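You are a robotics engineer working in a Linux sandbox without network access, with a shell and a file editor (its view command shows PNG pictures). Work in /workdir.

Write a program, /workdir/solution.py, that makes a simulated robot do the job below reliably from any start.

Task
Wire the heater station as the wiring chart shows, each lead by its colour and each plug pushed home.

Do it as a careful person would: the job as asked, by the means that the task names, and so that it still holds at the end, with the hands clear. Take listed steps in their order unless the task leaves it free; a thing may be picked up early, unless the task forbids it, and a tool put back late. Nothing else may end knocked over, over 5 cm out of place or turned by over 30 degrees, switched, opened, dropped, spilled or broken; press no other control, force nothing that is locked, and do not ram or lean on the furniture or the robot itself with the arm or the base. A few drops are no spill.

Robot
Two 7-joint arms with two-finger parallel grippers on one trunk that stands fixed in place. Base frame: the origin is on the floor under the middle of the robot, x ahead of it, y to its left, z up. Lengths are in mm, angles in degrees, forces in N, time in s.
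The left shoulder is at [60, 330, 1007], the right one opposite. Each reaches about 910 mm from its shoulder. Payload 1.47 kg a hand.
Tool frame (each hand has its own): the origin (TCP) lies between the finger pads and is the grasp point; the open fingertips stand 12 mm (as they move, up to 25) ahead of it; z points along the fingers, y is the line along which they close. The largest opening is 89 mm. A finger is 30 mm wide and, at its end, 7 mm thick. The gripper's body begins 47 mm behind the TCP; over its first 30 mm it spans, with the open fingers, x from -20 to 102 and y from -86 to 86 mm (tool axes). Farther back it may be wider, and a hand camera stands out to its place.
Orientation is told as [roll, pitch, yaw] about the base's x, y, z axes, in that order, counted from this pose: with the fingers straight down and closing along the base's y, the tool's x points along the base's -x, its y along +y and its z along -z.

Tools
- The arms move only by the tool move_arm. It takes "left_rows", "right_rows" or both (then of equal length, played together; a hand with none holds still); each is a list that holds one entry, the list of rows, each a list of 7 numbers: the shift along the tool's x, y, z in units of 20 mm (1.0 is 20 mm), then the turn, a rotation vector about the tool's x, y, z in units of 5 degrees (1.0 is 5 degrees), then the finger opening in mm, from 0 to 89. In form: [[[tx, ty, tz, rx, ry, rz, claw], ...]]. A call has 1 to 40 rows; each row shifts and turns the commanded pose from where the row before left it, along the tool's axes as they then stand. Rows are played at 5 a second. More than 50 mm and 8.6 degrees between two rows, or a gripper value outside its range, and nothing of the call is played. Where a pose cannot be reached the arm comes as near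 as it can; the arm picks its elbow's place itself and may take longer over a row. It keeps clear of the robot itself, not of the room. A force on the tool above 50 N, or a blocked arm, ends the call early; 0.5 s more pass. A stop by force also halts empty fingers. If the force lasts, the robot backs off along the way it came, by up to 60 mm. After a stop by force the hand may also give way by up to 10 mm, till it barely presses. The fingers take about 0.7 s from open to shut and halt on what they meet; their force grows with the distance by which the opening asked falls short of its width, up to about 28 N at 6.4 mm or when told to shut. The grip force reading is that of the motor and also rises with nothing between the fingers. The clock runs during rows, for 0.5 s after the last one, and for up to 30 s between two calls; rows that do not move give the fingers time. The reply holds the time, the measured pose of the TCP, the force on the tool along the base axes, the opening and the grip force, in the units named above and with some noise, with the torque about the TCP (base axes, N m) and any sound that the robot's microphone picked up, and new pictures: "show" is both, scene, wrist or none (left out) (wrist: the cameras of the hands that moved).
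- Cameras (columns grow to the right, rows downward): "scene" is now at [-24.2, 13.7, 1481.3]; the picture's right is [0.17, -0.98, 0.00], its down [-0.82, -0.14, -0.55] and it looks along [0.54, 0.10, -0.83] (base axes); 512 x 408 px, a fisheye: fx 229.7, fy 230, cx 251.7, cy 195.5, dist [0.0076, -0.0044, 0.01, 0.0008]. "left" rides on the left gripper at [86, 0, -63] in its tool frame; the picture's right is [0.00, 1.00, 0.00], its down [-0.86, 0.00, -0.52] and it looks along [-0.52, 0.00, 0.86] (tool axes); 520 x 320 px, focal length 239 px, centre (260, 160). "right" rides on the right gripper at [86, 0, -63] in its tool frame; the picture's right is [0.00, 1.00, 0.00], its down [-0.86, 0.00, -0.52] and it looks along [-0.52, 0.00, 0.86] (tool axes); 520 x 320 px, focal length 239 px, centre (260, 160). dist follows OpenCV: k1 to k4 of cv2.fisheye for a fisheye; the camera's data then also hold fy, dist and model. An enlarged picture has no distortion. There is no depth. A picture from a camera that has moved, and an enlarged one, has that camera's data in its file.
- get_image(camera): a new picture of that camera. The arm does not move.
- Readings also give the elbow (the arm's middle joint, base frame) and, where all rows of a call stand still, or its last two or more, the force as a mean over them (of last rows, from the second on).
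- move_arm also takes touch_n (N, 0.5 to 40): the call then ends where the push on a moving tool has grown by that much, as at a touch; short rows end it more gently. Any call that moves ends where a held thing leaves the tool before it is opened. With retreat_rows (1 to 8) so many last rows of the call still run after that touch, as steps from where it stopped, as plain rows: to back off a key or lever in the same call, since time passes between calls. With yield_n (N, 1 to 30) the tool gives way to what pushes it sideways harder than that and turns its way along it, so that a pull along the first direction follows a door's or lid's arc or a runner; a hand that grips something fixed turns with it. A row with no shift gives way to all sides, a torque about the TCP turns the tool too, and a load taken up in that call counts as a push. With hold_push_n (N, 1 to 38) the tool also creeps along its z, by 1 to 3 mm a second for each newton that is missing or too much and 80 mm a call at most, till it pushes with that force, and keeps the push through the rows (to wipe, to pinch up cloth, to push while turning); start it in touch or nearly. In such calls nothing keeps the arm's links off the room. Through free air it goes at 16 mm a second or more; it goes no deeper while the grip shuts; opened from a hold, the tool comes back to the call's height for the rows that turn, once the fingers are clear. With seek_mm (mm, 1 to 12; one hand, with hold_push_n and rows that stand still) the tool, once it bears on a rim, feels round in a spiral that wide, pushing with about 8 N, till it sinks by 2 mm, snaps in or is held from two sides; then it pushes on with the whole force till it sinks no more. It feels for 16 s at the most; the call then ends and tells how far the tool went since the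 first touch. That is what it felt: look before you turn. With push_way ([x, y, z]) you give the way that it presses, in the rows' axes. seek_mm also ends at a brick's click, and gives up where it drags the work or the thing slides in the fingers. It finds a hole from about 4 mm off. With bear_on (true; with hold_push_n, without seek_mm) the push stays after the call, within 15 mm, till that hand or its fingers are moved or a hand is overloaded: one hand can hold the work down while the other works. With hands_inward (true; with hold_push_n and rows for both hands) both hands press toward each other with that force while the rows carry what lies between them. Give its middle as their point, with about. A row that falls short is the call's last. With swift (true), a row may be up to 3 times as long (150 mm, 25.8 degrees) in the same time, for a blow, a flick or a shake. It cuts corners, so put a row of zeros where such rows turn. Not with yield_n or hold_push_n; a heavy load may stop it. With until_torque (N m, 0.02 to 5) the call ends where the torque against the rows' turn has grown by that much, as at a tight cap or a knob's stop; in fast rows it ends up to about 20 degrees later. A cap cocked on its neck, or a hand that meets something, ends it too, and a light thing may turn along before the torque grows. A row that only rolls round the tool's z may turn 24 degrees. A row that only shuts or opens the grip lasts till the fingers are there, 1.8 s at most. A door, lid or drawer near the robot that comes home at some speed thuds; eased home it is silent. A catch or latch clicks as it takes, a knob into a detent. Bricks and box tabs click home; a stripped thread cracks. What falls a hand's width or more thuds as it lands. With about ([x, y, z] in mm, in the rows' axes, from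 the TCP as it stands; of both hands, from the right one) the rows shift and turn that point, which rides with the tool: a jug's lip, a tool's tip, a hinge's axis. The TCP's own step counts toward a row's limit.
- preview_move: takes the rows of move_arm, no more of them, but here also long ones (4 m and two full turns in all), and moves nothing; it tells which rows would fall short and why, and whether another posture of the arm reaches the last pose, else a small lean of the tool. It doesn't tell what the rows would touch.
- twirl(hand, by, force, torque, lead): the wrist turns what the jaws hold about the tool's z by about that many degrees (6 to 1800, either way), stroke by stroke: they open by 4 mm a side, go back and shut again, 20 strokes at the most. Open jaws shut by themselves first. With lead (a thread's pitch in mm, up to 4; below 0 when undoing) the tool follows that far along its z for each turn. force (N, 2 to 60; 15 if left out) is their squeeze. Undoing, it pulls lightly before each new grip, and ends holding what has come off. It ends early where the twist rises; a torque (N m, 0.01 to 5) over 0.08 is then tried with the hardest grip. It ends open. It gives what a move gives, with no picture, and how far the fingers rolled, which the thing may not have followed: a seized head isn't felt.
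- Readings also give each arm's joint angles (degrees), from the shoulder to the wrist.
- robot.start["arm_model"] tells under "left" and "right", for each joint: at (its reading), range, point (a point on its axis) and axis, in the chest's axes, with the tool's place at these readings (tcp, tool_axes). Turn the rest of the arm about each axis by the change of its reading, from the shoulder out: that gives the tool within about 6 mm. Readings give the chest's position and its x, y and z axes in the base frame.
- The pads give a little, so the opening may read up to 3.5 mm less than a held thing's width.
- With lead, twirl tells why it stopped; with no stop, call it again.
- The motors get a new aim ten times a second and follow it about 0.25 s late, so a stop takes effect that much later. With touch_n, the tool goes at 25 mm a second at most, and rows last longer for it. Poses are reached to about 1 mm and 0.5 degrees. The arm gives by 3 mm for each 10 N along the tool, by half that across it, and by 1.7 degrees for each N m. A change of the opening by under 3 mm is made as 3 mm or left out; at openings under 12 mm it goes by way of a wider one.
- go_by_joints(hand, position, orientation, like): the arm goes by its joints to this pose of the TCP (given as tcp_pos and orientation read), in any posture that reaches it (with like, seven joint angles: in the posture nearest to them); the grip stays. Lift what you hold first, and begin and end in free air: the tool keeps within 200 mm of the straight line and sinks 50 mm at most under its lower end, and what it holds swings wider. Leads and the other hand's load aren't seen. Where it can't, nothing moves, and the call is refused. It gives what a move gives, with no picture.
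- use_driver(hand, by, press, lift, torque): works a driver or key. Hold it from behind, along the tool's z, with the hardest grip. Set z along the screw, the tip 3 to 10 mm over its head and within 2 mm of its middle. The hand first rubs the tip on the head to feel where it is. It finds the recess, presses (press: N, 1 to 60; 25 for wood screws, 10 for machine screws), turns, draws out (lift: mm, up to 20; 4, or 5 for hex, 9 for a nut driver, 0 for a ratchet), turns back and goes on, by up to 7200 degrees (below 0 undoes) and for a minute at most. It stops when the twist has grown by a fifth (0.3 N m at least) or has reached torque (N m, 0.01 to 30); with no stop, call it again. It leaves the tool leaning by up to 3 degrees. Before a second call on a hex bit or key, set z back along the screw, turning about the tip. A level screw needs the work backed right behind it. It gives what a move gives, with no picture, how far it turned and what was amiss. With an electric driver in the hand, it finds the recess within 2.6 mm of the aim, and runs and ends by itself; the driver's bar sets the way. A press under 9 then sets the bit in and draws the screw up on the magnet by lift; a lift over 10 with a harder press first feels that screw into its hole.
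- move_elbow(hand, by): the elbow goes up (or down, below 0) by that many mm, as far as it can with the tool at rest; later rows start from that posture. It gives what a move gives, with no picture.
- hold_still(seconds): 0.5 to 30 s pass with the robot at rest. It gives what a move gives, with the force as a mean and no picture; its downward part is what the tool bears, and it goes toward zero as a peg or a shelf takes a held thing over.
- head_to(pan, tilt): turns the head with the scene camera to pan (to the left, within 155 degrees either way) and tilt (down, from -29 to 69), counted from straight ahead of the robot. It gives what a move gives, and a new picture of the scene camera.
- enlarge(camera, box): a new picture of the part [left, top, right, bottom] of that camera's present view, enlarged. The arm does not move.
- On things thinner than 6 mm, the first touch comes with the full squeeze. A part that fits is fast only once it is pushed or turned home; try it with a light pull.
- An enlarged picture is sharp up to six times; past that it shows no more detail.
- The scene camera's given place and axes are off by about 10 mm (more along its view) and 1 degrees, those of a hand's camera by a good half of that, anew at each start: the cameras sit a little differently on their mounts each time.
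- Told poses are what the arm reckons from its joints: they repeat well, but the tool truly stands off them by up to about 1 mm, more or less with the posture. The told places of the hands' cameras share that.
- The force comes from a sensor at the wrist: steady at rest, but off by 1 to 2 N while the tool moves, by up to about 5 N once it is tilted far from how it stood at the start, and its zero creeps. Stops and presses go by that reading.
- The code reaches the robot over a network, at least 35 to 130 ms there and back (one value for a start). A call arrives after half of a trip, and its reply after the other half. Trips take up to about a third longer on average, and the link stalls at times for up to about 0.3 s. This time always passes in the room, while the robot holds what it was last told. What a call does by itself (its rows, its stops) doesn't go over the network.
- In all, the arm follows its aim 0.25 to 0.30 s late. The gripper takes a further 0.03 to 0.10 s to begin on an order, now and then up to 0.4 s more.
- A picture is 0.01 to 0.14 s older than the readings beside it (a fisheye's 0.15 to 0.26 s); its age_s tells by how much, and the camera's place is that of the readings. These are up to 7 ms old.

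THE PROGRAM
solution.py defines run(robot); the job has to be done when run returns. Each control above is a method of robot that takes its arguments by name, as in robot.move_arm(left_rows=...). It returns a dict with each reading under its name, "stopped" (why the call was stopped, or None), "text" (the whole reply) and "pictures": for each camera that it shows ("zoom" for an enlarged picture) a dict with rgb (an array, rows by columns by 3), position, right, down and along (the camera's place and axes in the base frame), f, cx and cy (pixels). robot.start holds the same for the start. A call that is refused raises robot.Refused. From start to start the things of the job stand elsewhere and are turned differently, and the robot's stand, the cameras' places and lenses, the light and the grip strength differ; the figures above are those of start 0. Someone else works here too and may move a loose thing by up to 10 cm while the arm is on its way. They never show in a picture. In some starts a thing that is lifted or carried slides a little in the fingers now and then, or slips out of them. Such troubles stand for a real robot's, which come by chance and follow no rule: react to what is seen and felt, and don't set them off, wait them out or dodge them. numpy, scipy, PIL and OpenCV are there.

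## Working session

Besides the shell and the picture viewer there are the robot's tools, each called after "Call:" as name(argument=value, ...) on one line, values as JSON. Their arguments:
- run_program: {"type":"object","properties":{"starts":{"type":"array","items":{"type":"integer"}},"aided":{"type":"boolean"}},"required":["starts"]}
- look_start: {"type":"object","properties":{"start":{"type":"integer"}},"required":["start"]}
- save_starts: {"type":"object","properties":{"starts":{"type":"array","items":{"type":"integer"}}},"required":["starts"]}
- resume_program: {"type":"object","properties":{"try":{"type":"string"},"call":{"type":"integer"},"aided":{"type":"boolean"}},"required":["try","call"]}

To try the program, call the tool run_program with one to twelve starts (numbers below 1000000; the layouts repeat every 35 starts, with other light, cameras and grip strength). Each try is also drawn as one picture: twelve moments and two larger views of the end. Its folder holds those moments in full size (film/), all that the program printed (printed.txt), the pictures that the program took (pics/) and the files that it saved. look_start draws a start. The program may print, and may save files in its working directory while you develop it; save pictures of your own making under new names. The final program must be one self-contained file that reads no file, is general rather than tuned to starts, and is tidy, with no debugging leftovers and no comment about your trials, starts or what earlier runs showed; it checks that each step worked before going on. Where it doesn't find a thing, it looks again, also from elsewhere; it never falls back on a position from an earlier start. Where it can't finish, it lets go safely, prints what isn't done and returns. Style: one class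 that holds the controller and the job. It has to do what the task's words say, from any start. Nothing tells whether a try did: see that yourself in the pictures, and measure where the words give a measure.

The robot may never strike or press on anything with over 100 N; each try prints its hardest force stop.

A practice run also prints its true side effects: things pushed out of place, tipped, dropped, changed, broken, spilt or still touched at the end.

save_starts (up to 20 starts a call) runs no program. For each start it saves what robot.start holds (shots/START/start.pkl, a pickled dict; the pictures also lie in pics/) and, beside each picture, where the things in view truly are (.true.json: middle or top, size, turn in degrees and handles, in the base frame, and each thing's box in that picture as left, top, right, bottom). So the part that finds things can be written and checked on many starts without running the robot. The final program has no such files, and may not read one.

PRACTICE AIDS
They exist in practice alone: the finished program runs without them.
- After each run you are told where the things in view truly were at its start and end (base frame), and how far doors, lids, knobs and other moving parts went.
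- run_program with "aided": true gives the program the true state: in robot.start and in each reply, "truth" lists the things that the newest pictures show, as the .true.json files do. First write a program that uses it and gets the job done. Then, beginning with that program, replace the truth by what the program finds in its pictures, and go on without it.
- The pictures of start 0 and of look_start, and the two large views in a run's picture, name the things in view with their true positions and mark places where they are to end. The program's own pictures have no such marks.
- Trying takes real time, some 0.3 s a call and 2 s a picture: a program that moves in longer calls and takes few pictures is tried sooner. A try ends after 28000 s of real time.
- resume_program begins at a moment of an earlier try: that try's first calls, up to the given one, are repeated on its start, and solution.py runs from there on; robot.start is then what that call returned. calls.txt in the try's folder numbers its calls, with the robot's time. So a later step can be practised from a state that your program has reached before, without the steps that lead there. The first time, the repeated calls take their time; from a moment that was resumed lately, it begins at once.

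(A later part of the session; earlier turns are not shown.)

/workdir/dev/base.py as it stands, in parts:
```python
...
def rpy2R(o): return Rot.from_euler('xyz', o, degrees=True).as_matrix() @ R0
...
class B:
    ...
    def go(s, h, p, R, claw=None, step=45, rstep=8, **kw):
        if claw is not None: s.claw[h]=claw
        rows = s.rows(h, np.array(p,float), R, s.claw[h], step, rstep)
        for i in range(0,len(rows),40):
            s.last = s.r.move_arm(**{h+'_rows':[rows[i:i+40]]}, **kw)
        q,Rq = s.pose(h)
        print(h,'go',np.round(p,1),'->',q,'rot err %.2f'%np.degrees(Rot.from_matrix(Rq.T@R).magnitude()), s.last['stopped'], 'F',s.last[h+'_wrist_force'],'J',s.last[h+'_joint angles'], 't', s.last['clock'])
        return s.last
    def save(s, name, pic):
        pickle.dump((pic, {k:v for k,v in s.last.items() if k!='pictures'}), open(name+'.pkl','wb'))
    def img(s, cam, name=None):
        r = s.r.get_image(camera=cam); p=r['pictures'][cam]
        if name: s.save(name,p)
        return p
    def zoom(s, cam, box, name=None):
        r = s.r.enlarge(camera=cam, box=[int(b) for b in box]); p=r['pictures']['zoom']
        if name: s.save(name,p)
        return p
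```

Call:
run_program(starts=[0], aided=true)

```text
start 0: the program ran to its end; ended at 21 s after 21 calls; force stops 0; side effects: none; picture: runs/004_start0/film.png
truly, at the start (base frame, mm): red lead middle [576.0, 127.0, 754.0]; red plug middle [577.0, 264.0, 757.0], turned 43.0 degrees; red plug middle [577.0, -10.0, 757.0], turned 135.0 degrees; white lead middle [533.0, 127.0, 754.0]; white plug middle [534.0, 264.0, 757.0], turned 43.0 degrees; white plug middle [534.0, -10.0, 757.0], turned 135.0 degrees; green lead middle [490.0, 127.0, 754.0]; green plug middle [491.0, 266.0, 757.0], turned 60.0 degrees; green plug middle [491.0, -12.0, 757.0], turned 118.0 degrees; yellow lead middle [567.0, -233.0, 754.0]; yellow plug middle [570.0, -96.0, 757.0], turned 24.0 degrees; yellow plug middle [570.0, -370.0, 757.0], turned 150.0 degrees; blue lead middle [509.0, -233.0, 754.0]; blue plug middle [512.0, -96.0, 757.0], turned 24.0 degrees; blue plug middle [512.0, -370.0, 757.0], turned 150.0 degrees; jar warmer middle [697.0, 222.0, 773.0], turned -90.0 degrees
truly, at the end (base frame, mm): red lead middle [576.0, 127.0, 754.0]; red plug middle [577.0, 264.0, 757.0], turned 43.0 degrees; red plug middle [577.0, -10.0, 757.0], turned 135.0 degrees; white lead middle [533.0, 127.0, 754.0]; white plug middle [534.0, 264.0, 757.0], turned 43.0 degrees; white plug middle [534.0, -10.0, 757.0], turned 135.0 degrees; green lead middle [490.0, 127.0, 754.0]; green plug middle [491.0, 266.0, 757.0], turned 60.0 degrees; green plug middle [491.0, -12.0, 757.0], turned 118.0 degrees; yellow lead middle [567.0, -233.0, 754.0]; yellow plug middle [570.0, -96.0, 757.0], turned 24.0 degrees; yellow plug middle [570.0, -370.0, 757.0], turned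 150.0 degrees; blue lead middle [509.0, -233.0, 754.0]; blue plug middle [512.0, -96.0, 757.0], turned 24.0 degrees; blue plug middle [512.0, -370.0, 757.0], turned 150.0 degrees; jar warmer middle [697.0, 222.0, 773.0], turned -90.0 degrees
0 1050] -> [ 5.5970e+02 -2.0000e-01  1.0503e+03] rot err 0.28 None F [-0.2, 0.6, -0.3] J [43.8, 8.4, -6.1, 100.4, -17.7, 52.5, -133.7] t 3.7
{'position': array([ 4.5380e+02, -2.0000e-01,  1.0702e+03]), 'right': array([ 0.0048,  1.    , -0.0016]), 'down': array([ 0.5583, -0.0013,  0.8296]), 'along': array([ 0.8296, -0.0049, -0.5583]), 'f': 478.5, 'cx': 260.0, 'cy': 320.0, 'age_s': 0.021} (320, 520, 3)
left go [700 170 900] -> [678.8 146.5 921.3] rot err 6.80 None F [0.0, -0.3, 0.9] J [15.8, 64.8, -2.9, 22.5, 5.9, 105.6, -164.9] t 6.2
left go [700   0 920] -> [677.9 145.1 921.2] rot err 6.80 None F [-0.2, -0.3, 0.4] J [15.8, 66.4, -2.8, 19.5, 5.9, 107.0, -164.6] t 7.2
left go [560   0 850] -> [ 5.607e+02 -2.000e-01  8.509e+02] rot err 0.27 None F [0.3, -0.4, 0.6] J [26.0, 47.9, 5.8, 64.8, 5.9, 84.6, -150.6] t 9.2
{'position': array([499.3,  -1.6, 939. ]), 'right': array([-0.0031,  1.    , -0.0044]), 'down': array([0.9809, 0.0039, 0.1945]), 'along': array([ 0.1945, -0.0037, -0.9809]), 'f': 546.8, 'cx': 260.0, 'cy': 228.6, 'age_s': 0.013} (320, 520, 3)
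left go [ 450  300 1050] -> [ 451.6  299.5 1049.6] rot err 0.36 None F [0.3, 0.2, 0.2] J [9.3, -16.6, -4.2, 120.2, -1.2, 76.6, -174.6] t 12.7
right go [ 660 -200 1000] -> [ 636.6 -215.2 1008.2] rot err 1.72 None F [-0.1, 0.2, 0.2] J [176.0, -57.0, -128.3, 30.8, -35.1, 118.7, -157.6] t 16.4
right go [ 400 -400 1100] -> [ 401.3 -400.1 1099.4] rot err 0.32 None F [-0.1, 0.2, 0.1] J [64.6, -47.6, -47.1, 116.4, -33.1, 98.6, -157.2] t 19.6
clock: 20.9
left_tcp_pos: [451.3, 299.7, 1049.3]
left_orientation: [0.0, 0.3, -0.2]
left_wrist_force: [-0.2, 0.1, 0.0]
left_torque: [-0.02, -0.03, 0.0]
left_finger_gap: 88.8
left_grasp_force: 0.0
left_joint angles: [9.3, -16.7, -4.2, 120.4, -1.2, 76.5, -174.7]
left_elbow: [26.9, 338.8, 1302.9]
right_tcp_pos: [401.4, -400.3, 1099.5]
right_orientation: [0.1, 0.0, 0.3]
right_wrist_force: [-0.1, 0.1, 0.0]
right_torque: [0.0, -0.03, 0.0]
right_finger_gap: 88.8
right_grasp_force: 0.0
right_joint angles: [64.6, -47.6, -47.1, 116.4, -33.1, 98.6, -157.2]
right_elbow: [12.0, -519.8, 1231.1]
chest position: [0.2, -0.3, 1006.9]
chest axes: [[1.0, 0.0, 0.0], [0.0, 1.0, 0.0], [0.0, 0.0, 1.0]]
head pan, tilt: [0.0, 40.0]
{'position': array([-5.4000e+00,  1.0000e-01,  1.5067e+03]), 'right': array([ 3.e-04, -1.e+00,  0.e+00]), 'down': array([-6.422e-01, -2.000e-04, -7.665e-01]), 'along': array([ 7.665e-01,  2.000e-04, -6.422e-01]), 'f': 635.4, 'cx': 244.9, 'cy': 273.6, 'age_s': 0.175} (512, 512, 3)
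```

```bash
cd /workdir; ls -R runs/004_start0; cat runs/004_start0/printed.txt | head -20; cat runs/004_start0/calls.txt; cat > dev/mont.py <<'EOF'
import sys,pickle,numpy as np,cv2,os
def load(f,flip=True):
    if f.endswith('.pkl'):
        p=pickle.load(open(f,'rb'))[0]; im=p['rgb'][...,::-1]
    else: im=cv2.imread(f)
    return im
def mont(ims,cols,scale=1.0):
    ims=[cv2.resize(np.ascontiguousarray(i),None,fx=scale,fy=scale,interpolation=cv2.INTER_CUBIC) if scale!=1 else i for i in ims]
    H=max(i.shape[0] for i in ims);W=max(i.shape[1] for i in ims)
    rows=(len(ims)+cols-1)//cols
    out=np.zeros((H*rows,W*cols,3),np.uint8)
    for k,i in enumerate(ims):
        out[k//cols*H:k//cols*H+i.shape[0],k%cols*W:k%cols*W+i.shape[1]]=i
    return out
if __name__=='__main__':
    out,cols,scale,flip=sys.argv[1],int(sys.argv[2]),float(sys.argv[3]),int(sys.argv[4])
    ims=[load(f) for f in sys.argv[5:]]
    if flip: ims=[i[::-1,::-1] for i in ims]
    cv2.imwrite(out,mont(ims,cols,scale))
EOF
cd runs/004_start0; python3 ../../dev/mont.py /workdir/pics/m0.png 3 1 1 a0.pkl a1.pkl a2.pkl b0.pkl b1.pkl c1.pkl d0.pkl d1.pkl e0.pkl e1.pkl;  python3 ../../dev/mont.py /workdir/pics/m1.png 1 2 0 f1.pkl
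```

```text
runs/004_start0:
a0.pkl
a1.pkl
a2.pkl
b0.pkl
b1.pkl
c0.pkl
c1.pkl
calls.txt
d0.pkl
d1.pkl
e0.pkl
e1.pkl
f1.pkl
film
film.png
pics
printed.txt
solution.py

runs/004_start0/film:
00_0s.png
01_0s.png
02_6s.png
03_6s.png
04_13s.png
05_13s.png
06_20s.png
07_20s.png
08_21s.png
09_21s.png
10_21s.png
11_21s.png

runs/004_start0/pics:
000_left.json
000_left.png
000_right.json
000_right.png
000_scene.json
000_scene.png
003_left.json
003_left.png
004_zoom.json
004_zoom.png
005_zoom.json
005_zoom.png
008_left.json
008_left.png
009_zoom.json
009_zoom.png
011_left.json
011_left.png
012_zoom.json
012_zoom.png
014_left.json
014_left.png
015_zoom.json
015_zoom.png
019_right.json
019_right.png
020_zoom.json
020_zoom.png
023_scene.json
023_scene.png
024_zoom.json
024_zoom.png
[('red lead', [576.0, 127.0, 754.0]), ('red plug', [577.0, 264.0, 757.0]), ('red plug', [577.0, -10.0, 757.0]), ('white lead', [533.0, 127.0, 754.0]), ('white plug', [534.0, 264.0, 757.0]), ('white plug', [534.0, -10.0, 757.0]), ('green lead', [490.0, 127.0, 754.0]), ('green plug', [491.0, 266.0, 757.0]), ('green plug', [491.0, -12.0, 757.0]), ('yellow lead', [567.0, -233.0, 754.0]), ('yellow plug', [570.0, -96.0, 757.0]), ('yellow plug', [570.0, -370.0, 757.0]), ('blue lead', [509.0, -233.0, 754.0]), ('blue plug', [512.0, -96.0, 757.0]), ('blue plug', [512.0, -370.0, 757.0]), ('jar warmer', [697.0, 222.0, 773.0])]
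right go [ 370 -400 1100] -> [ 369.7 -400.5 1099.2] rot err 0.22 None F [0.0, 0.2, 0.1] J [45.2, -43.1, -37.0, 122.0, -24.2, 94.3, -165.7] t 2.1
left go [ 560    0 1050] -> [ 5.5970e+02 -2.0000e-01  1.0503e+03] rot err 0.28 None F [-0.2, 0.6, -0.3] J [43.8, 8.4, -6.1, 100.4, -17.7, 52.5, -133.7] t 3.7
{'position': array([ 4.5380e+02, -2.0000e-01,  1.0702e+03]), 'right': array([ 0.0048,  1.    , -0.0016]), 'down': array([ 0.5583, -0.0013,  0.8296]), 'along': array([ 0.8296, -0.0049, -0.5583]), 'f': 478.5, 'cx': 260.0, 'cy': 320.0, 'age_s': 0.021} (320, 520, 3)
left go [700 170 900] -> [678.8 146.5 921.3] rot err 6.80 None F [0.0, -0.3, 0.9] J [15.8, 64.8, -2.9, 22.5, 5.9, 105.6, -164.9] t 6.2
left go [700   0 920] -> [677.9 145.1 921.2] rot err 6.80 None F [-0.2, -0.3, 0.4] J [15.8, 66.4, -2.8, 19.5, 5.9, 107.0, -164.6] t 7.2
left go [560   0 850] -> [ 5.607e+02 -2.000e-01  8.509e+02] rot err 0.27 None F [0.3, -0.4, 0.6] J [26.0, 47.9, 5.8, 64.8, 5.9, 84.6, -150.6] t 9.2
{'position': array([499.3,  -1.6, 939. ]), 'right': array([-0.0031,  1.    , -0.0044]), 'down': array([0.9809, 0.0039, 0.1945]), 'along': array([ 0.1945, -0.0037, -0.9809]), 'f': 546.8, 'cx': 260.0, 'cy': 228.6, 'age_s': 0.013} (320, 520, 3)
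left go [ 450  300 1050] -> [ 451.6  299.5 1049.6] rot err 0.36 None F [0.3, 0.2, 0.2] J [9.3, -16.6, -4.2, 120.2, -1.2, 76.6, -174.6] t 12.7
right go [ 660 -200 1000] -> [ 636.6 -215.2 1008.2] rot err 1.72 None F [-0.1, 0.2, 0.2] J [176.0, -57.0, -128.3, 30.8, -35.1, 118.7, -157.6] t 16.4
right go [ 400 -400 1100] -> [ 401.3 -400.1 1099.4] rot err 0.32 None F [-0.1, 0.2, 0.1] J [64.6, -47.6, -47.1, 116.4, -33.1, 98.6, -157.2] t 19.6
clock: 20.9
left_tcp_pos: [451.3, 299.7, 1049.3]
left_orientation: [0.0, 0.3, -0.2]
left_wrist_force: [-0.2, 0.1, 0.0]
left_torque: [-0.02, -0.03, 0.0]
left_finger_gap: 88.8
left_grasp_force: 0.0
left_joint angles: [9.3, -16.7, -4.2, 120.4, -1.2, 76.5, -174.7]
left_elbow: [26.9, 338.8, 1302.9]
1 2.1 s move_arm
2 3.7 s move_arm
3 3.8 s get_image
4 3.9 s enlarge
5 4.0 s enlarge
6 6.2 s move_arm
7 6.3 s get_image
8 6.4 s enlarge
9 7.2 s move_arm
10 7.3 s get_image
11 7.4 s enlarge
12 9.2 s move_arm
13 9.3 s get_image
14 9.4 s enlarge
15 12.7 s move_arm
16 16.4 s move_arm
17 16.5 s get_image
18 16.6 s enlarge
19 19.6 s move_arm
20 20.9 s head_to
21 21.0 s enlarge
```

View /workdir/pics/m0.png

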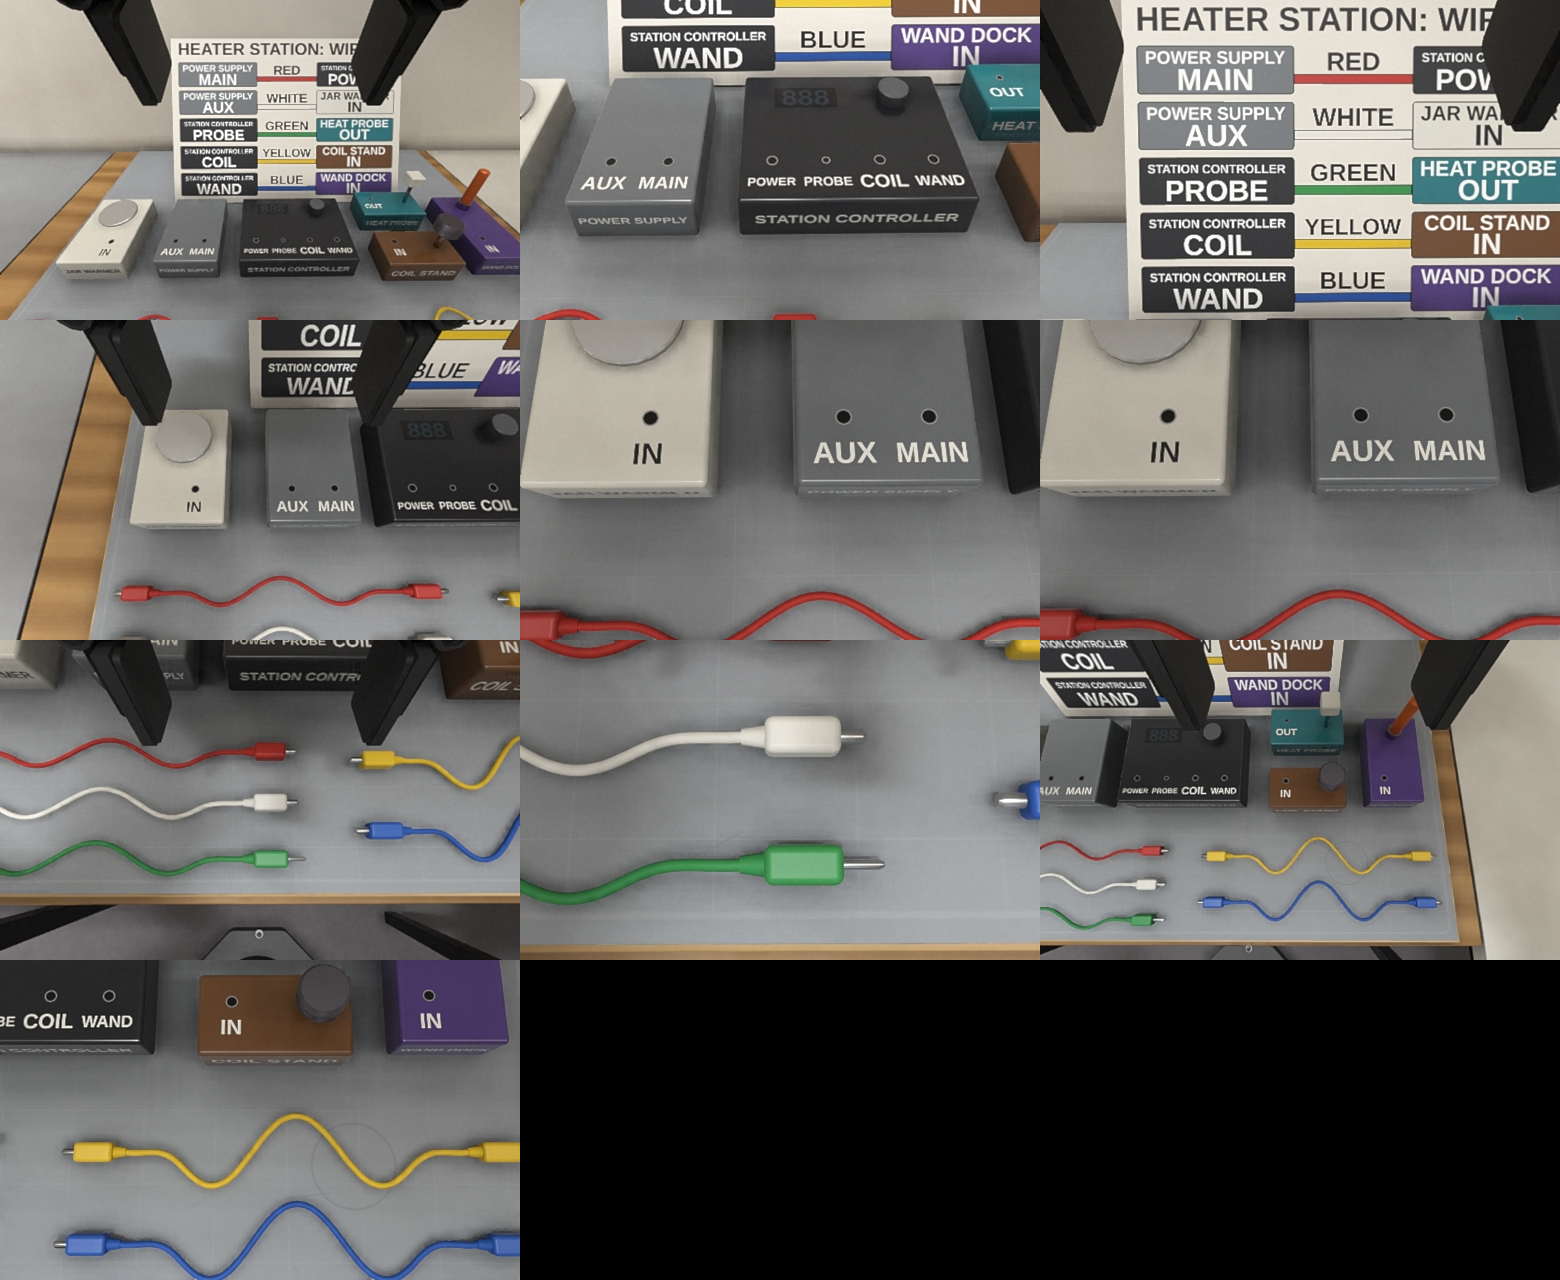

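View /workdir/pics/m1.png

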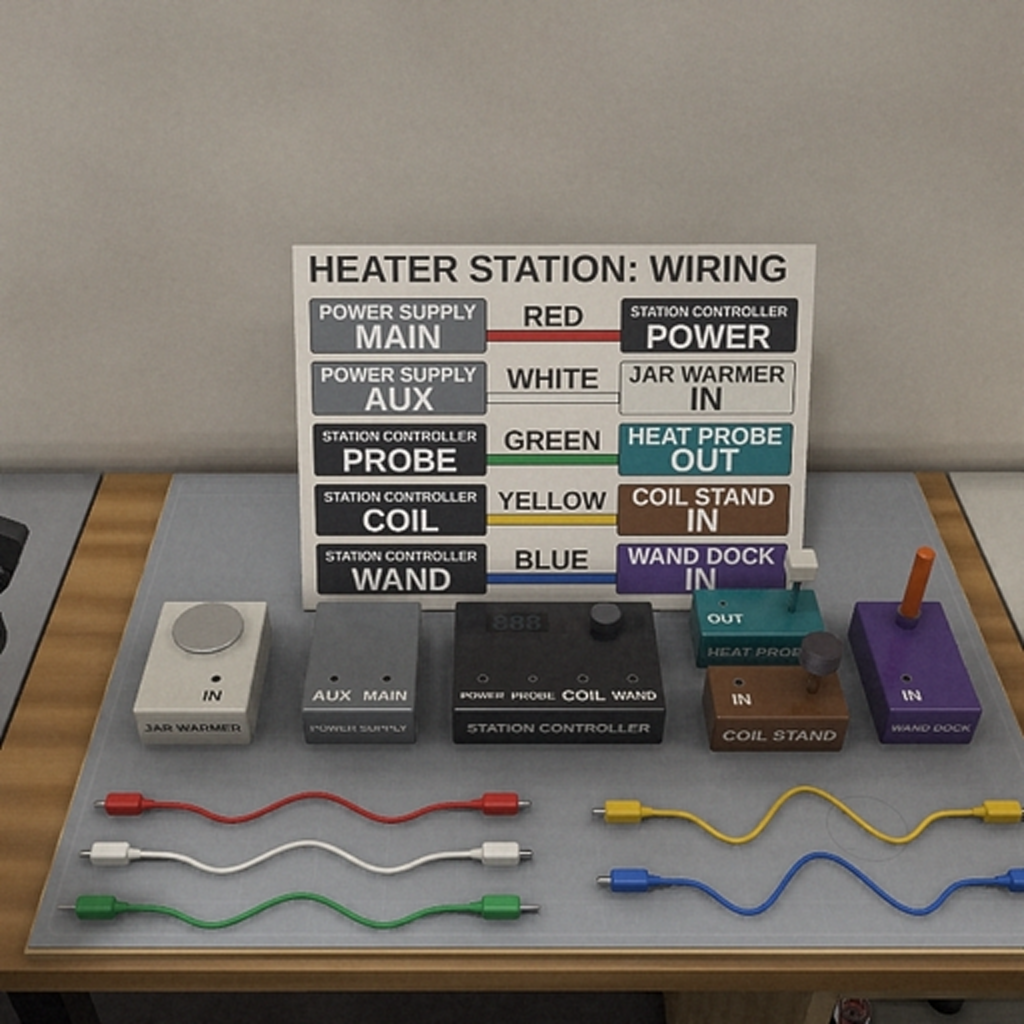

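```bash
cd /workdir; cat > dev/geo.py <<'EOF'
import numpy as np, cv2
def proj(p, P):
    P=np.asarray(P,float); d=P-p['position']
    x,y,z=d@p['right'],d@p['down'],d@p['along']
    if p.get('model')=='fisheye':
        r=np.hypot(x,y); th=np.arctan2(r,z); k=p['dist']
        td=th*(1+k[0]*th**2+k[1]*th**4+k[2]*th**6+k[3]*th**8)
        return np.stack([p['cx']+p['f']*td*x/np.maximum(r,1e-9),p['cy']+p['fy']*td*y/np.maximum(r,1e-9)],-1)
    return np.stack([p['cx']+p['f']*x/z,p['cy']+p['f']*y/z],-1)
def ray(p,uv):
    uv=np.asarray(uv,float)
    d=((uv[...,0]-p['cx'])/p['f'])[...,None]*p['right']+((uv[...,1]-p['cy'])/p['f'])[...,None]*p['down']+p['along']
    return d/np.linalg.norm(d,axis=-1,keepdims=True)
def onz(p,uv,z):
    d=ray(p,uv); return p['position']+d*((z-p['position'][2])/d[...,2])[...,None]
def rect(p,o,u,v,nu,nv):
    a,b=np.meshgrid(np.arange(nu),np.arange(nv))
    P=np.asarray(o,float)+a[...,None]*np.asarray(u,float)+b[...,None]*np.asarray(v,float)
    uv=proj(p,P).astype(np.float32)-0.5
    return cv2.remap(p['rgb'],uv[...,0],uv[...,1],cv2.INTER_CUBIC)
EOF
python3 - <<'EOF'
import sys; sys.path.insert(0,'dev')
from geo import *; from mont import mont
import pickle,json
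ims=[]
for i in range(35):
    s=pickle.load(open(f'shots/{i}/start.pkl','rb'))
    th=[t for t in json.load(open(f'shots/{i}/pics/000_scene.true.json'))['things'] if t['name']=='red lead'][0]
    c=np.array(th['centre'])
    im=rect(s['pictures']['scene'],c+[240,90,300],[0,-1.7,0],[0,0,-1.7],260,220)
    im=im[...,::-1].copy(); cv2.putText(im,str(i),(2,15),0,0.5,(0,0,255),1)
    ims.append(im)
cv2.imwrite('pics/m0.png',mont(ims,7))
EOF
cat > dev/e2.py <<'EOF'
def run(robot):
    b=B(robot)
    # right hand camera looks at left gripper from side
    b.go('left',[450,100,1000],rpy2R([0,0,0]),claw=13)
    print(b.last['left_finger_gap'])
    # right camera looking along +y
    Rr=Rot.from_euler('x',59,degrees=True).as_matrix()@rpy2R([0,0,0])@Rot.from_euler('z',90,degrees=True).as_matrix()
    Rr=Rot.from_euler('x',40,degrees=True).as_matrix()@rpy2R([0,0,-90])
    b.go('right',[450,-130,1010],Rr)
    p=b.img('right','a0'); print({k:v for k,v in p.items() if k!='rgb'})
    b.zoom('right',[130,20,390,180],'a1')
    b.img('left','a2')
    b.go('left',[450,100,1000],rpy2R([0,0,90]),claw=13)
    b.img('right','b0');b.zoom('right',[130,20,390,180],'b1')
    b.go('left',[450,100,1000],rpy2R([0,0,90]),claw=30)
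    robot.hold_still(seconds=1)
    b.img('right','c0');b.img('left','c2')
    b.go('left',[450,100,1000],rpy2R([0,0,180]),claw=30)
    b.img('right','d0')
    r=robot.preview_move(left_rows=[[[0,0,5,0,0,0,30]]]); print(r)
    r=robot.preview_move(left_rows=[[[30,0,5,0,0,0,30]]]); print(r)
EOF
cat dev/base.py dev/e2.py > solution.py
```

```text
(no output)
```

View /workdir/pics/m0.png

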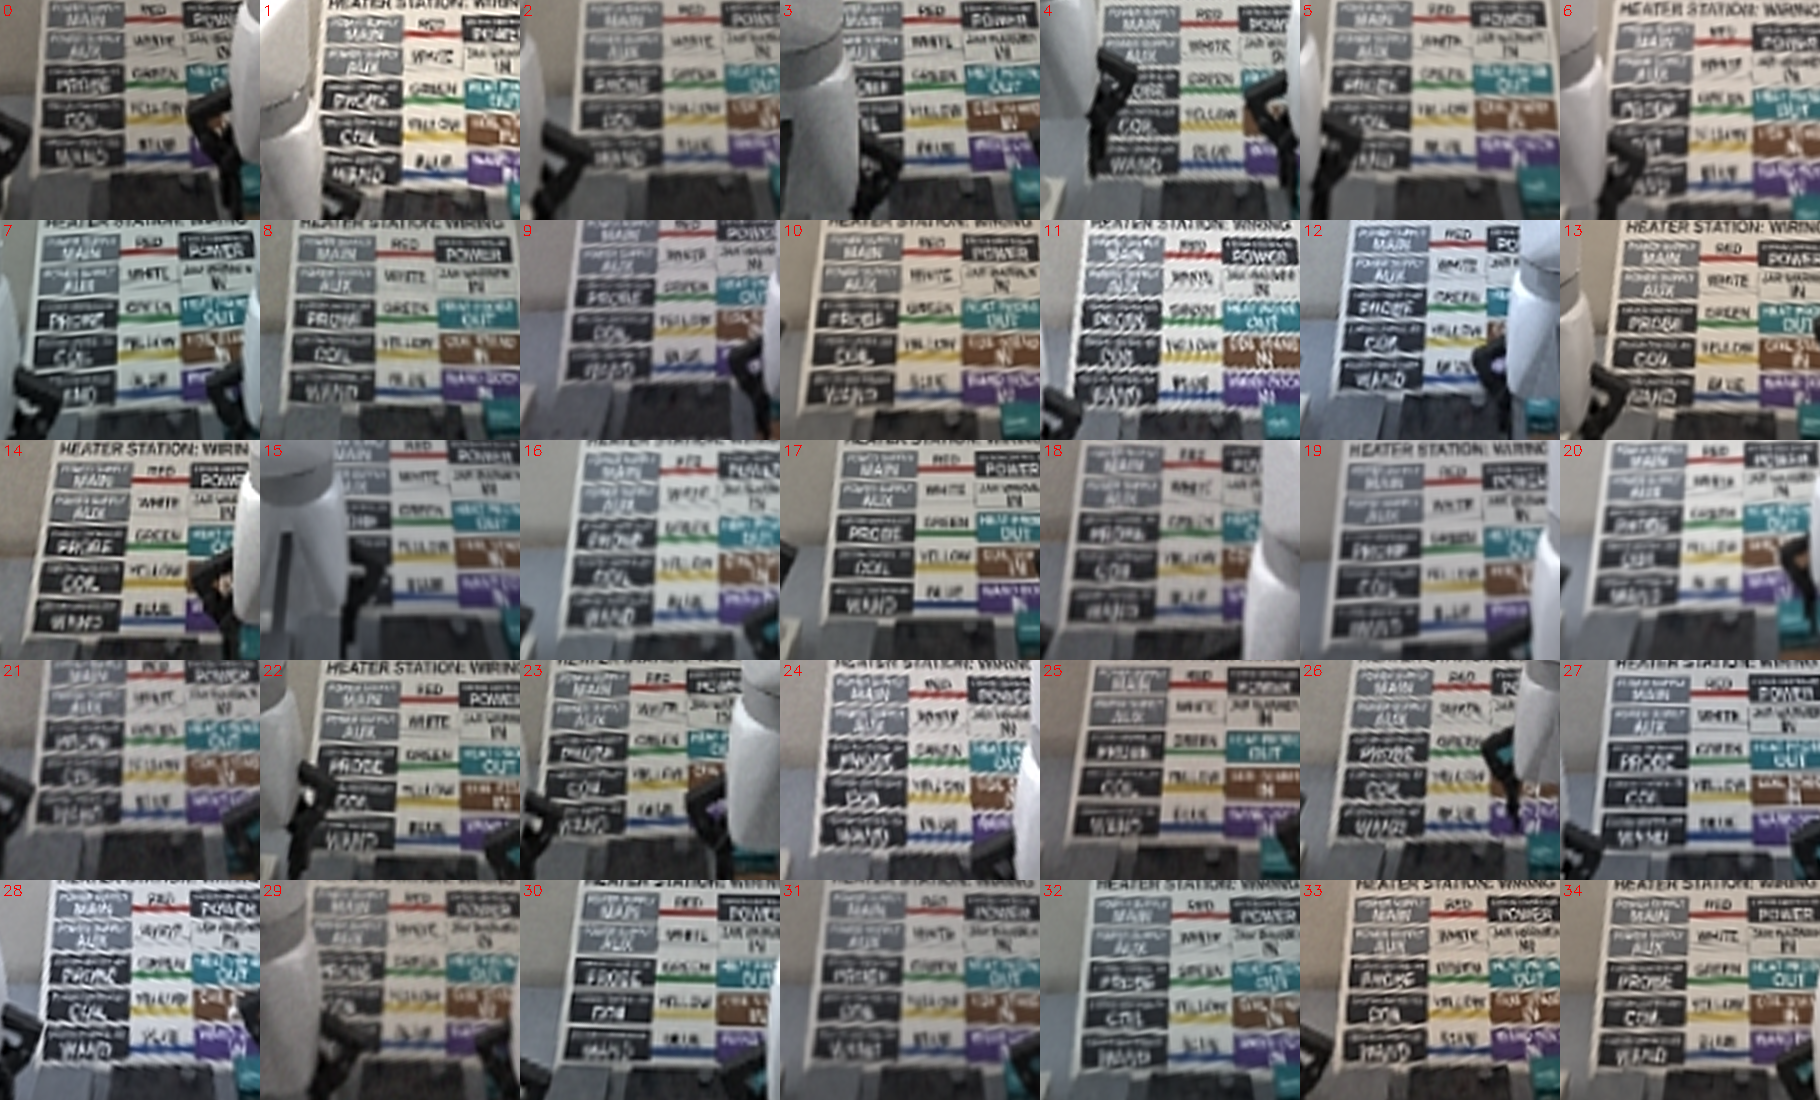

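Call:
run_program(starts=[0])

```text
start 0: the program ran to its end; ended at 15 s after 16 calls; force stops 0; side effects: none; picture: runs/005_start0/film.png
truly, at the start (base frame, mm): red lead middle [576.0, 127.0, 754.0]; red plug middle [577.0, 264.0, 757.0], turned 43.0 degrees; red plug middle [577.0, -10.0, 757.0], turned 135.0 degrees; white lead middle [533.0, 127.0, 754.0]; white plug middle [534.0, 264.0, 757.0], turned 43.0 degrees; white plug middle [534.0, -10.0, 757.0], turned 135.0 degrees; green lead middle [490.0, 127.0, 754.0]; green plug middle [491.0, 266.0, 757.0], turned 60.0 degrees; green plug middle [491.0, -12.0, 757.0], turned 118.0 degrees; yellow lead middle [567.0, -233.0, 754.0]; yellow plug middle [570.0, -96.0, 757.0], turned 24.0 degrees; yellow plug middle [570.0, -370.0, 757.0], turned 150.0 degrees; blue lead middle [509.0, -233.0, 754.0]; blue plug middle [512.0, -96.0, 757.0], turned 24.0 degrees; blue plug middle [512.0, -370.0, 757.0], turned 150.0 degrees; jar warmer middle [697.0, 222.0, 773.0], turned -90.0 degrees
truly, at the end (base frame, mm): red lead middle [576.0, 127.0, 754.0]; red plug middle [577.0, 264.0, 757.0], turned 43.0 degrees; red plug middle [577.0, -10.0, 757.0], turned 135.0 degrees; white lead middle [533.0, 127.0, 754.0]; white plug middle [534.0, 264.0, 757.0], turned 43.0 degrees; white plug middle [534.0, -10.0, 757.0], turned 135.0 degrees; green lead middle [490.0, 127.0, 754.0]; green plug middle [491.0, 266.0, 757.0], turned 60.0 degrees; green plug middle [491.0, -12.0, 757.0], turned 118.0 degrees; yellow lead middle [567.0, -233.0, 754.0]; yellow plug middle [570.0, -96.0, 757.0], turned 24.0 degrees; blue lead middle [509.0, -233.0, 754.0]; blue plug middle [512.0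, -96.0, 757.0], turned 24.0 degrees; coil stand middle [657.0, -218.0, 796.0], turned -90.0 degrees; power supply middle [697.0, 97.0, 771.0], turned -90.0 degrees; station controller middle [697.0, -53.0, 777.0], turned -90.0 degrees
left go [ 450  100 1000] -> [ 450.3   99.7 1000.3] rot err 0.17 None F [-0.3, 0.2, 0.3] J [42.2, -4.2, -11.3, 116.0, -0.9, 68.3, -148.6] t 1.3
13.6
right go [ 450 -130 1010] -> [ 450.6 -130.5 1009.7] rot err 0.21 None F [0.3, -0.3, 0.0] J [44.8, -16.3, -31.9, 132.8, 36.8, 57.1, -96.3] t 4.6
{'position': array([ 449.8, -105.1, 1112.8]), 'right': array([1.0e+00, 1.9e-03, 8.0e-04]), 'down': array([ 0.0021, -0.9883, -0.1527]), 'along': array([ 5.000e-04,  1.527e-01, -9.883e-01]), 'f': 239.2, 'cx': 260.0, 'cy': 160.0, 'age_s': 0.024}
left go [ 450  100 1000] -> [ 450.4  100.2 1000.1] rot err 0.25 None F [0.0, 0.1, 0.1] J [37.6, -4.4, -7.0, 116.3, -0.5, 68.1, -59.4] t 8.0
left go [ 450  100 1000] -> [ 450.2  100.2 1000.1] rot err 0.41 None F [0.1, -0.1, 0.3] J [37.7, -4.7, -6.8, 116.7, -0.9, 67.6, -58.7] t 9.5
left go [ 450  100 1000] -> [ 449.8   99.8 1000. ] rot err 0.17 None F [-0.3, 0.1, 0.3] J [33.2, -4.3, -2.6, 116.3, -0.2, 68.2, 30.7] t 14.5
{'stopped': None, 'text': 'every row is in reach', 'every row is in reach': '', 'pictures': {}}
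{'stopped': None, 'text': 'left hand would fall short: row 1 (row 1: the arm is stretched; short by 339.0 mm and 0.0 degrees; no clear posture reaches the last pose from here)', 'left hand would fall short': 'row 1 (row 1: the arm is stretched; short by 339.0 mm and 0.0 degrees; no clear posture reaches the last pose from here)', 'pictures': {}}
```

```bash
cd /workdir; cat > dev/e2.py <<'EOF'
def run(robot):
    b=B(robot)
    b.go('left',[600,20,1000],rpy2R([0,0,0]),claw=13)
    b.go('right',[400,-20,1090],rpy2R([0,-55,0]))
    p=b.img('right','a0'); print({k:v for k,v in p.items() if k!='rgb'})
    b.zoom('right',[180,100,380,223],'a1')
    b.img('left','a2')
    b.go('left',[600,20,1000],rpy2R([0,0,90]),claw=13)
    b.img('right','b0');b.zoom('right',[180,100,380,223],'b1')
    b.go('left',[600,20,1000],rpy2R([0,0,180]),claw=13)
    b.img('right','c0');b.zoom('right',[180,100,380,223],'c1')
    b.go('left',[600,20,1000],rpy2R([0,0,180]),claw=30)
    robot.hold_still(seconds=1)
    b.img('right','d0');b.zoom('right',[180,100,380,223],'d1');b.img('left','d2')
EOF
cat dev/base.py dev/e2.py > solution.py
```

```text
(no output)
```

Call:
run_program(starts=[0], aided=true)

```text
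start 0: the program ran to its end; ended at 14 s after 16 calls; force stops 0; side effects: none; picture: runs/006_start0/film.png
truly, at the start (base frame, mm): red lead middle [576.0, 127.0, 754.0]; red plug middle [577.0, 264.0, 757.0], turned 43.0 degrees; red plug middle [577.0, -10.0, 757.0], turned 135.0 degrees; white lead middle [533.0, 127.0, 754.0]; white plug middle [534.0, 264.0, 757.0], turned 43.0 degrees; white plug middle [534.0, -10.0, 757.0], turned 135.0 degrees; green lead middle [490.0, 127.0, 754.0]; green plug middle [491.0, 266.0, 757.0], turned 60.0 degrees; green plug middle [491.0, -12.0, 757.0], turned 118.0 degrees; yellow lead middle [567.0, -233.0, 754.0]; yellow plug middle [570.0, -96.0, 757.0], turned 24.0 degrees; yellow plug middle [570.0, -370.0, 757.0], turned 150.0 degrees; blue lead middle [509.0, -233.0, 754.0]; blue plug middle [512.0, -96.0, 757.0], turned 24.0 degrees; blue plug middle [512.0, -370.0, 757.0], turned 150.0 degrees; jar warmer middle [697.0, 222.0, 773.0], turned -90.0 degrees
truly, at the end (base frame, mm): red lead middle [576.0, 127.0, 754.0]; red plug middle [577.0, 264.0, 757.0], turned 43.0 degrees; red plug middle [577.0, -10.0, 757.0], turned 135.0 degrees; white lead middle [533.0, 127.0, 754.0]; white plug middle [534.0, 264.0, 757.0], turned 43.0 degrees; white plug middle [534.0, -10.0, 757.0], turned 135.0 degrees; green lead middle [490.0, 127.0, 754.0]; green plug middle [491.0, 266.0, 757.0], turned 60.0 degrees; green plug middle [491.0, -12.0, 757.0], turned 118.0 degrees; yellow lead middle [567.0, -233.0, 754.0]; yellow plug middle [570.0, -96.0, 757.0], turned 24.0 degrees; blue lead middle [509.0, -233.0, 754.0]; blue plug middle [512.0, -96.0, 757.0], turned 24.0 degrees; blue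 plug middle [512.0, -370.0, 757.0], turned 150.0 degrees; station controller middle [697.0, -53.0, 777.0], turned -90.0 degrees; power supply middle [697.0, 97.0, 771.0], turned -90.0 degrees
left go [ 600   20 1000] -> [599.8  20.6 998.9] rot err 0.14 None F [0.1, -0.3, -0.1] J [37.6, 31.4, -11.6, 69.2, 6.1, 80.1, -153.4] t 2.0
right go [ 400  -20 1090] -> [ 399.4  -19.7 1090.5] rot err 0.28 None F [0.4, 0.0, -0.4] J [47.2, -25.0, 9.6, 137.5, -58.0, 48.3, -89.6] t 4.0
{'position': array([ 297.8,  -20.2, 1055.4]), 'right': array([-2.1e-03,  1.0e+00,  5.0e-04]), 'down': array([ 7.110e-02, -3.000e-04,  9.974e-01]), 'along': array([ 0.9974,  0.0022, -0.0711]), 'f': 239.2, 'cx': 260.0, 'cy': 160.0, 'age_s': 0.04}
left go [ 600   20 1000] -> [ 600.    19.6 1000.8] rot err 0.24 None F [0.0, 0.2, 0.2] J [46.5, 33.0, -25.4, 68.9, 13.7, 80.8, -67.6] t 7.3
left go [ 600   20 1000] -> [600.   19.7 999.6] rot err 0.33 None F [0.1, 0.2, 0.0] J [56.4, 36.8, -42.1, 68.7, 24.0, 82.8, 17.7] t 10.6
left go [ 600   20 1000] -> [600.   19.9 999.9] rot err 0.50 None F [-0.1, 0.2, 0.0] J [56.2, 37.1, -42.0, 68.0, 23.6, 83.3, 17.3] t 12.1
```

```bash
cd /workdir; python3 - <<'EOF'
import sys; sys.path.insert(0,'dev')
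from geo import *; from mont import mont
import pickle
ims=[]
for n in ['a0','b0','c0','d0']:
    p,st=pickle.load(open(f'runs/006_start0/{n}.pkl','rb'))
    t=np.array(st['left_tcp_pos']); s=0.5
    im=rect(p,t+[0,120,330],[0,-s,0],[0,0,-s],480,760)[...,::-1].copy()
    for k in range(-120,121,20):
        cv2.line(im,(int(240+k/s),0),(int(240+k/s),759),(0,255,0) if k==0 else (0,120,120),1)
    for k in range(-40,331,20):
        cv2.line(im,(0,int(660-k/s)),(479,int(660-k/s)),(0,255,0) if k==0 else (0,120,120),1)
    ims.append(im)
cv2.imwrite('pics/m0.png',mont(ims,4))
EOF
cd runs/006_start0;  python3 ../../dev/mont.py /workdir/pics/m1.png 3 1 1 a1.pkl b1.pkl c1.pkl d1.pkl a2.pkl d2.pkl
```

```text
(no output)
```

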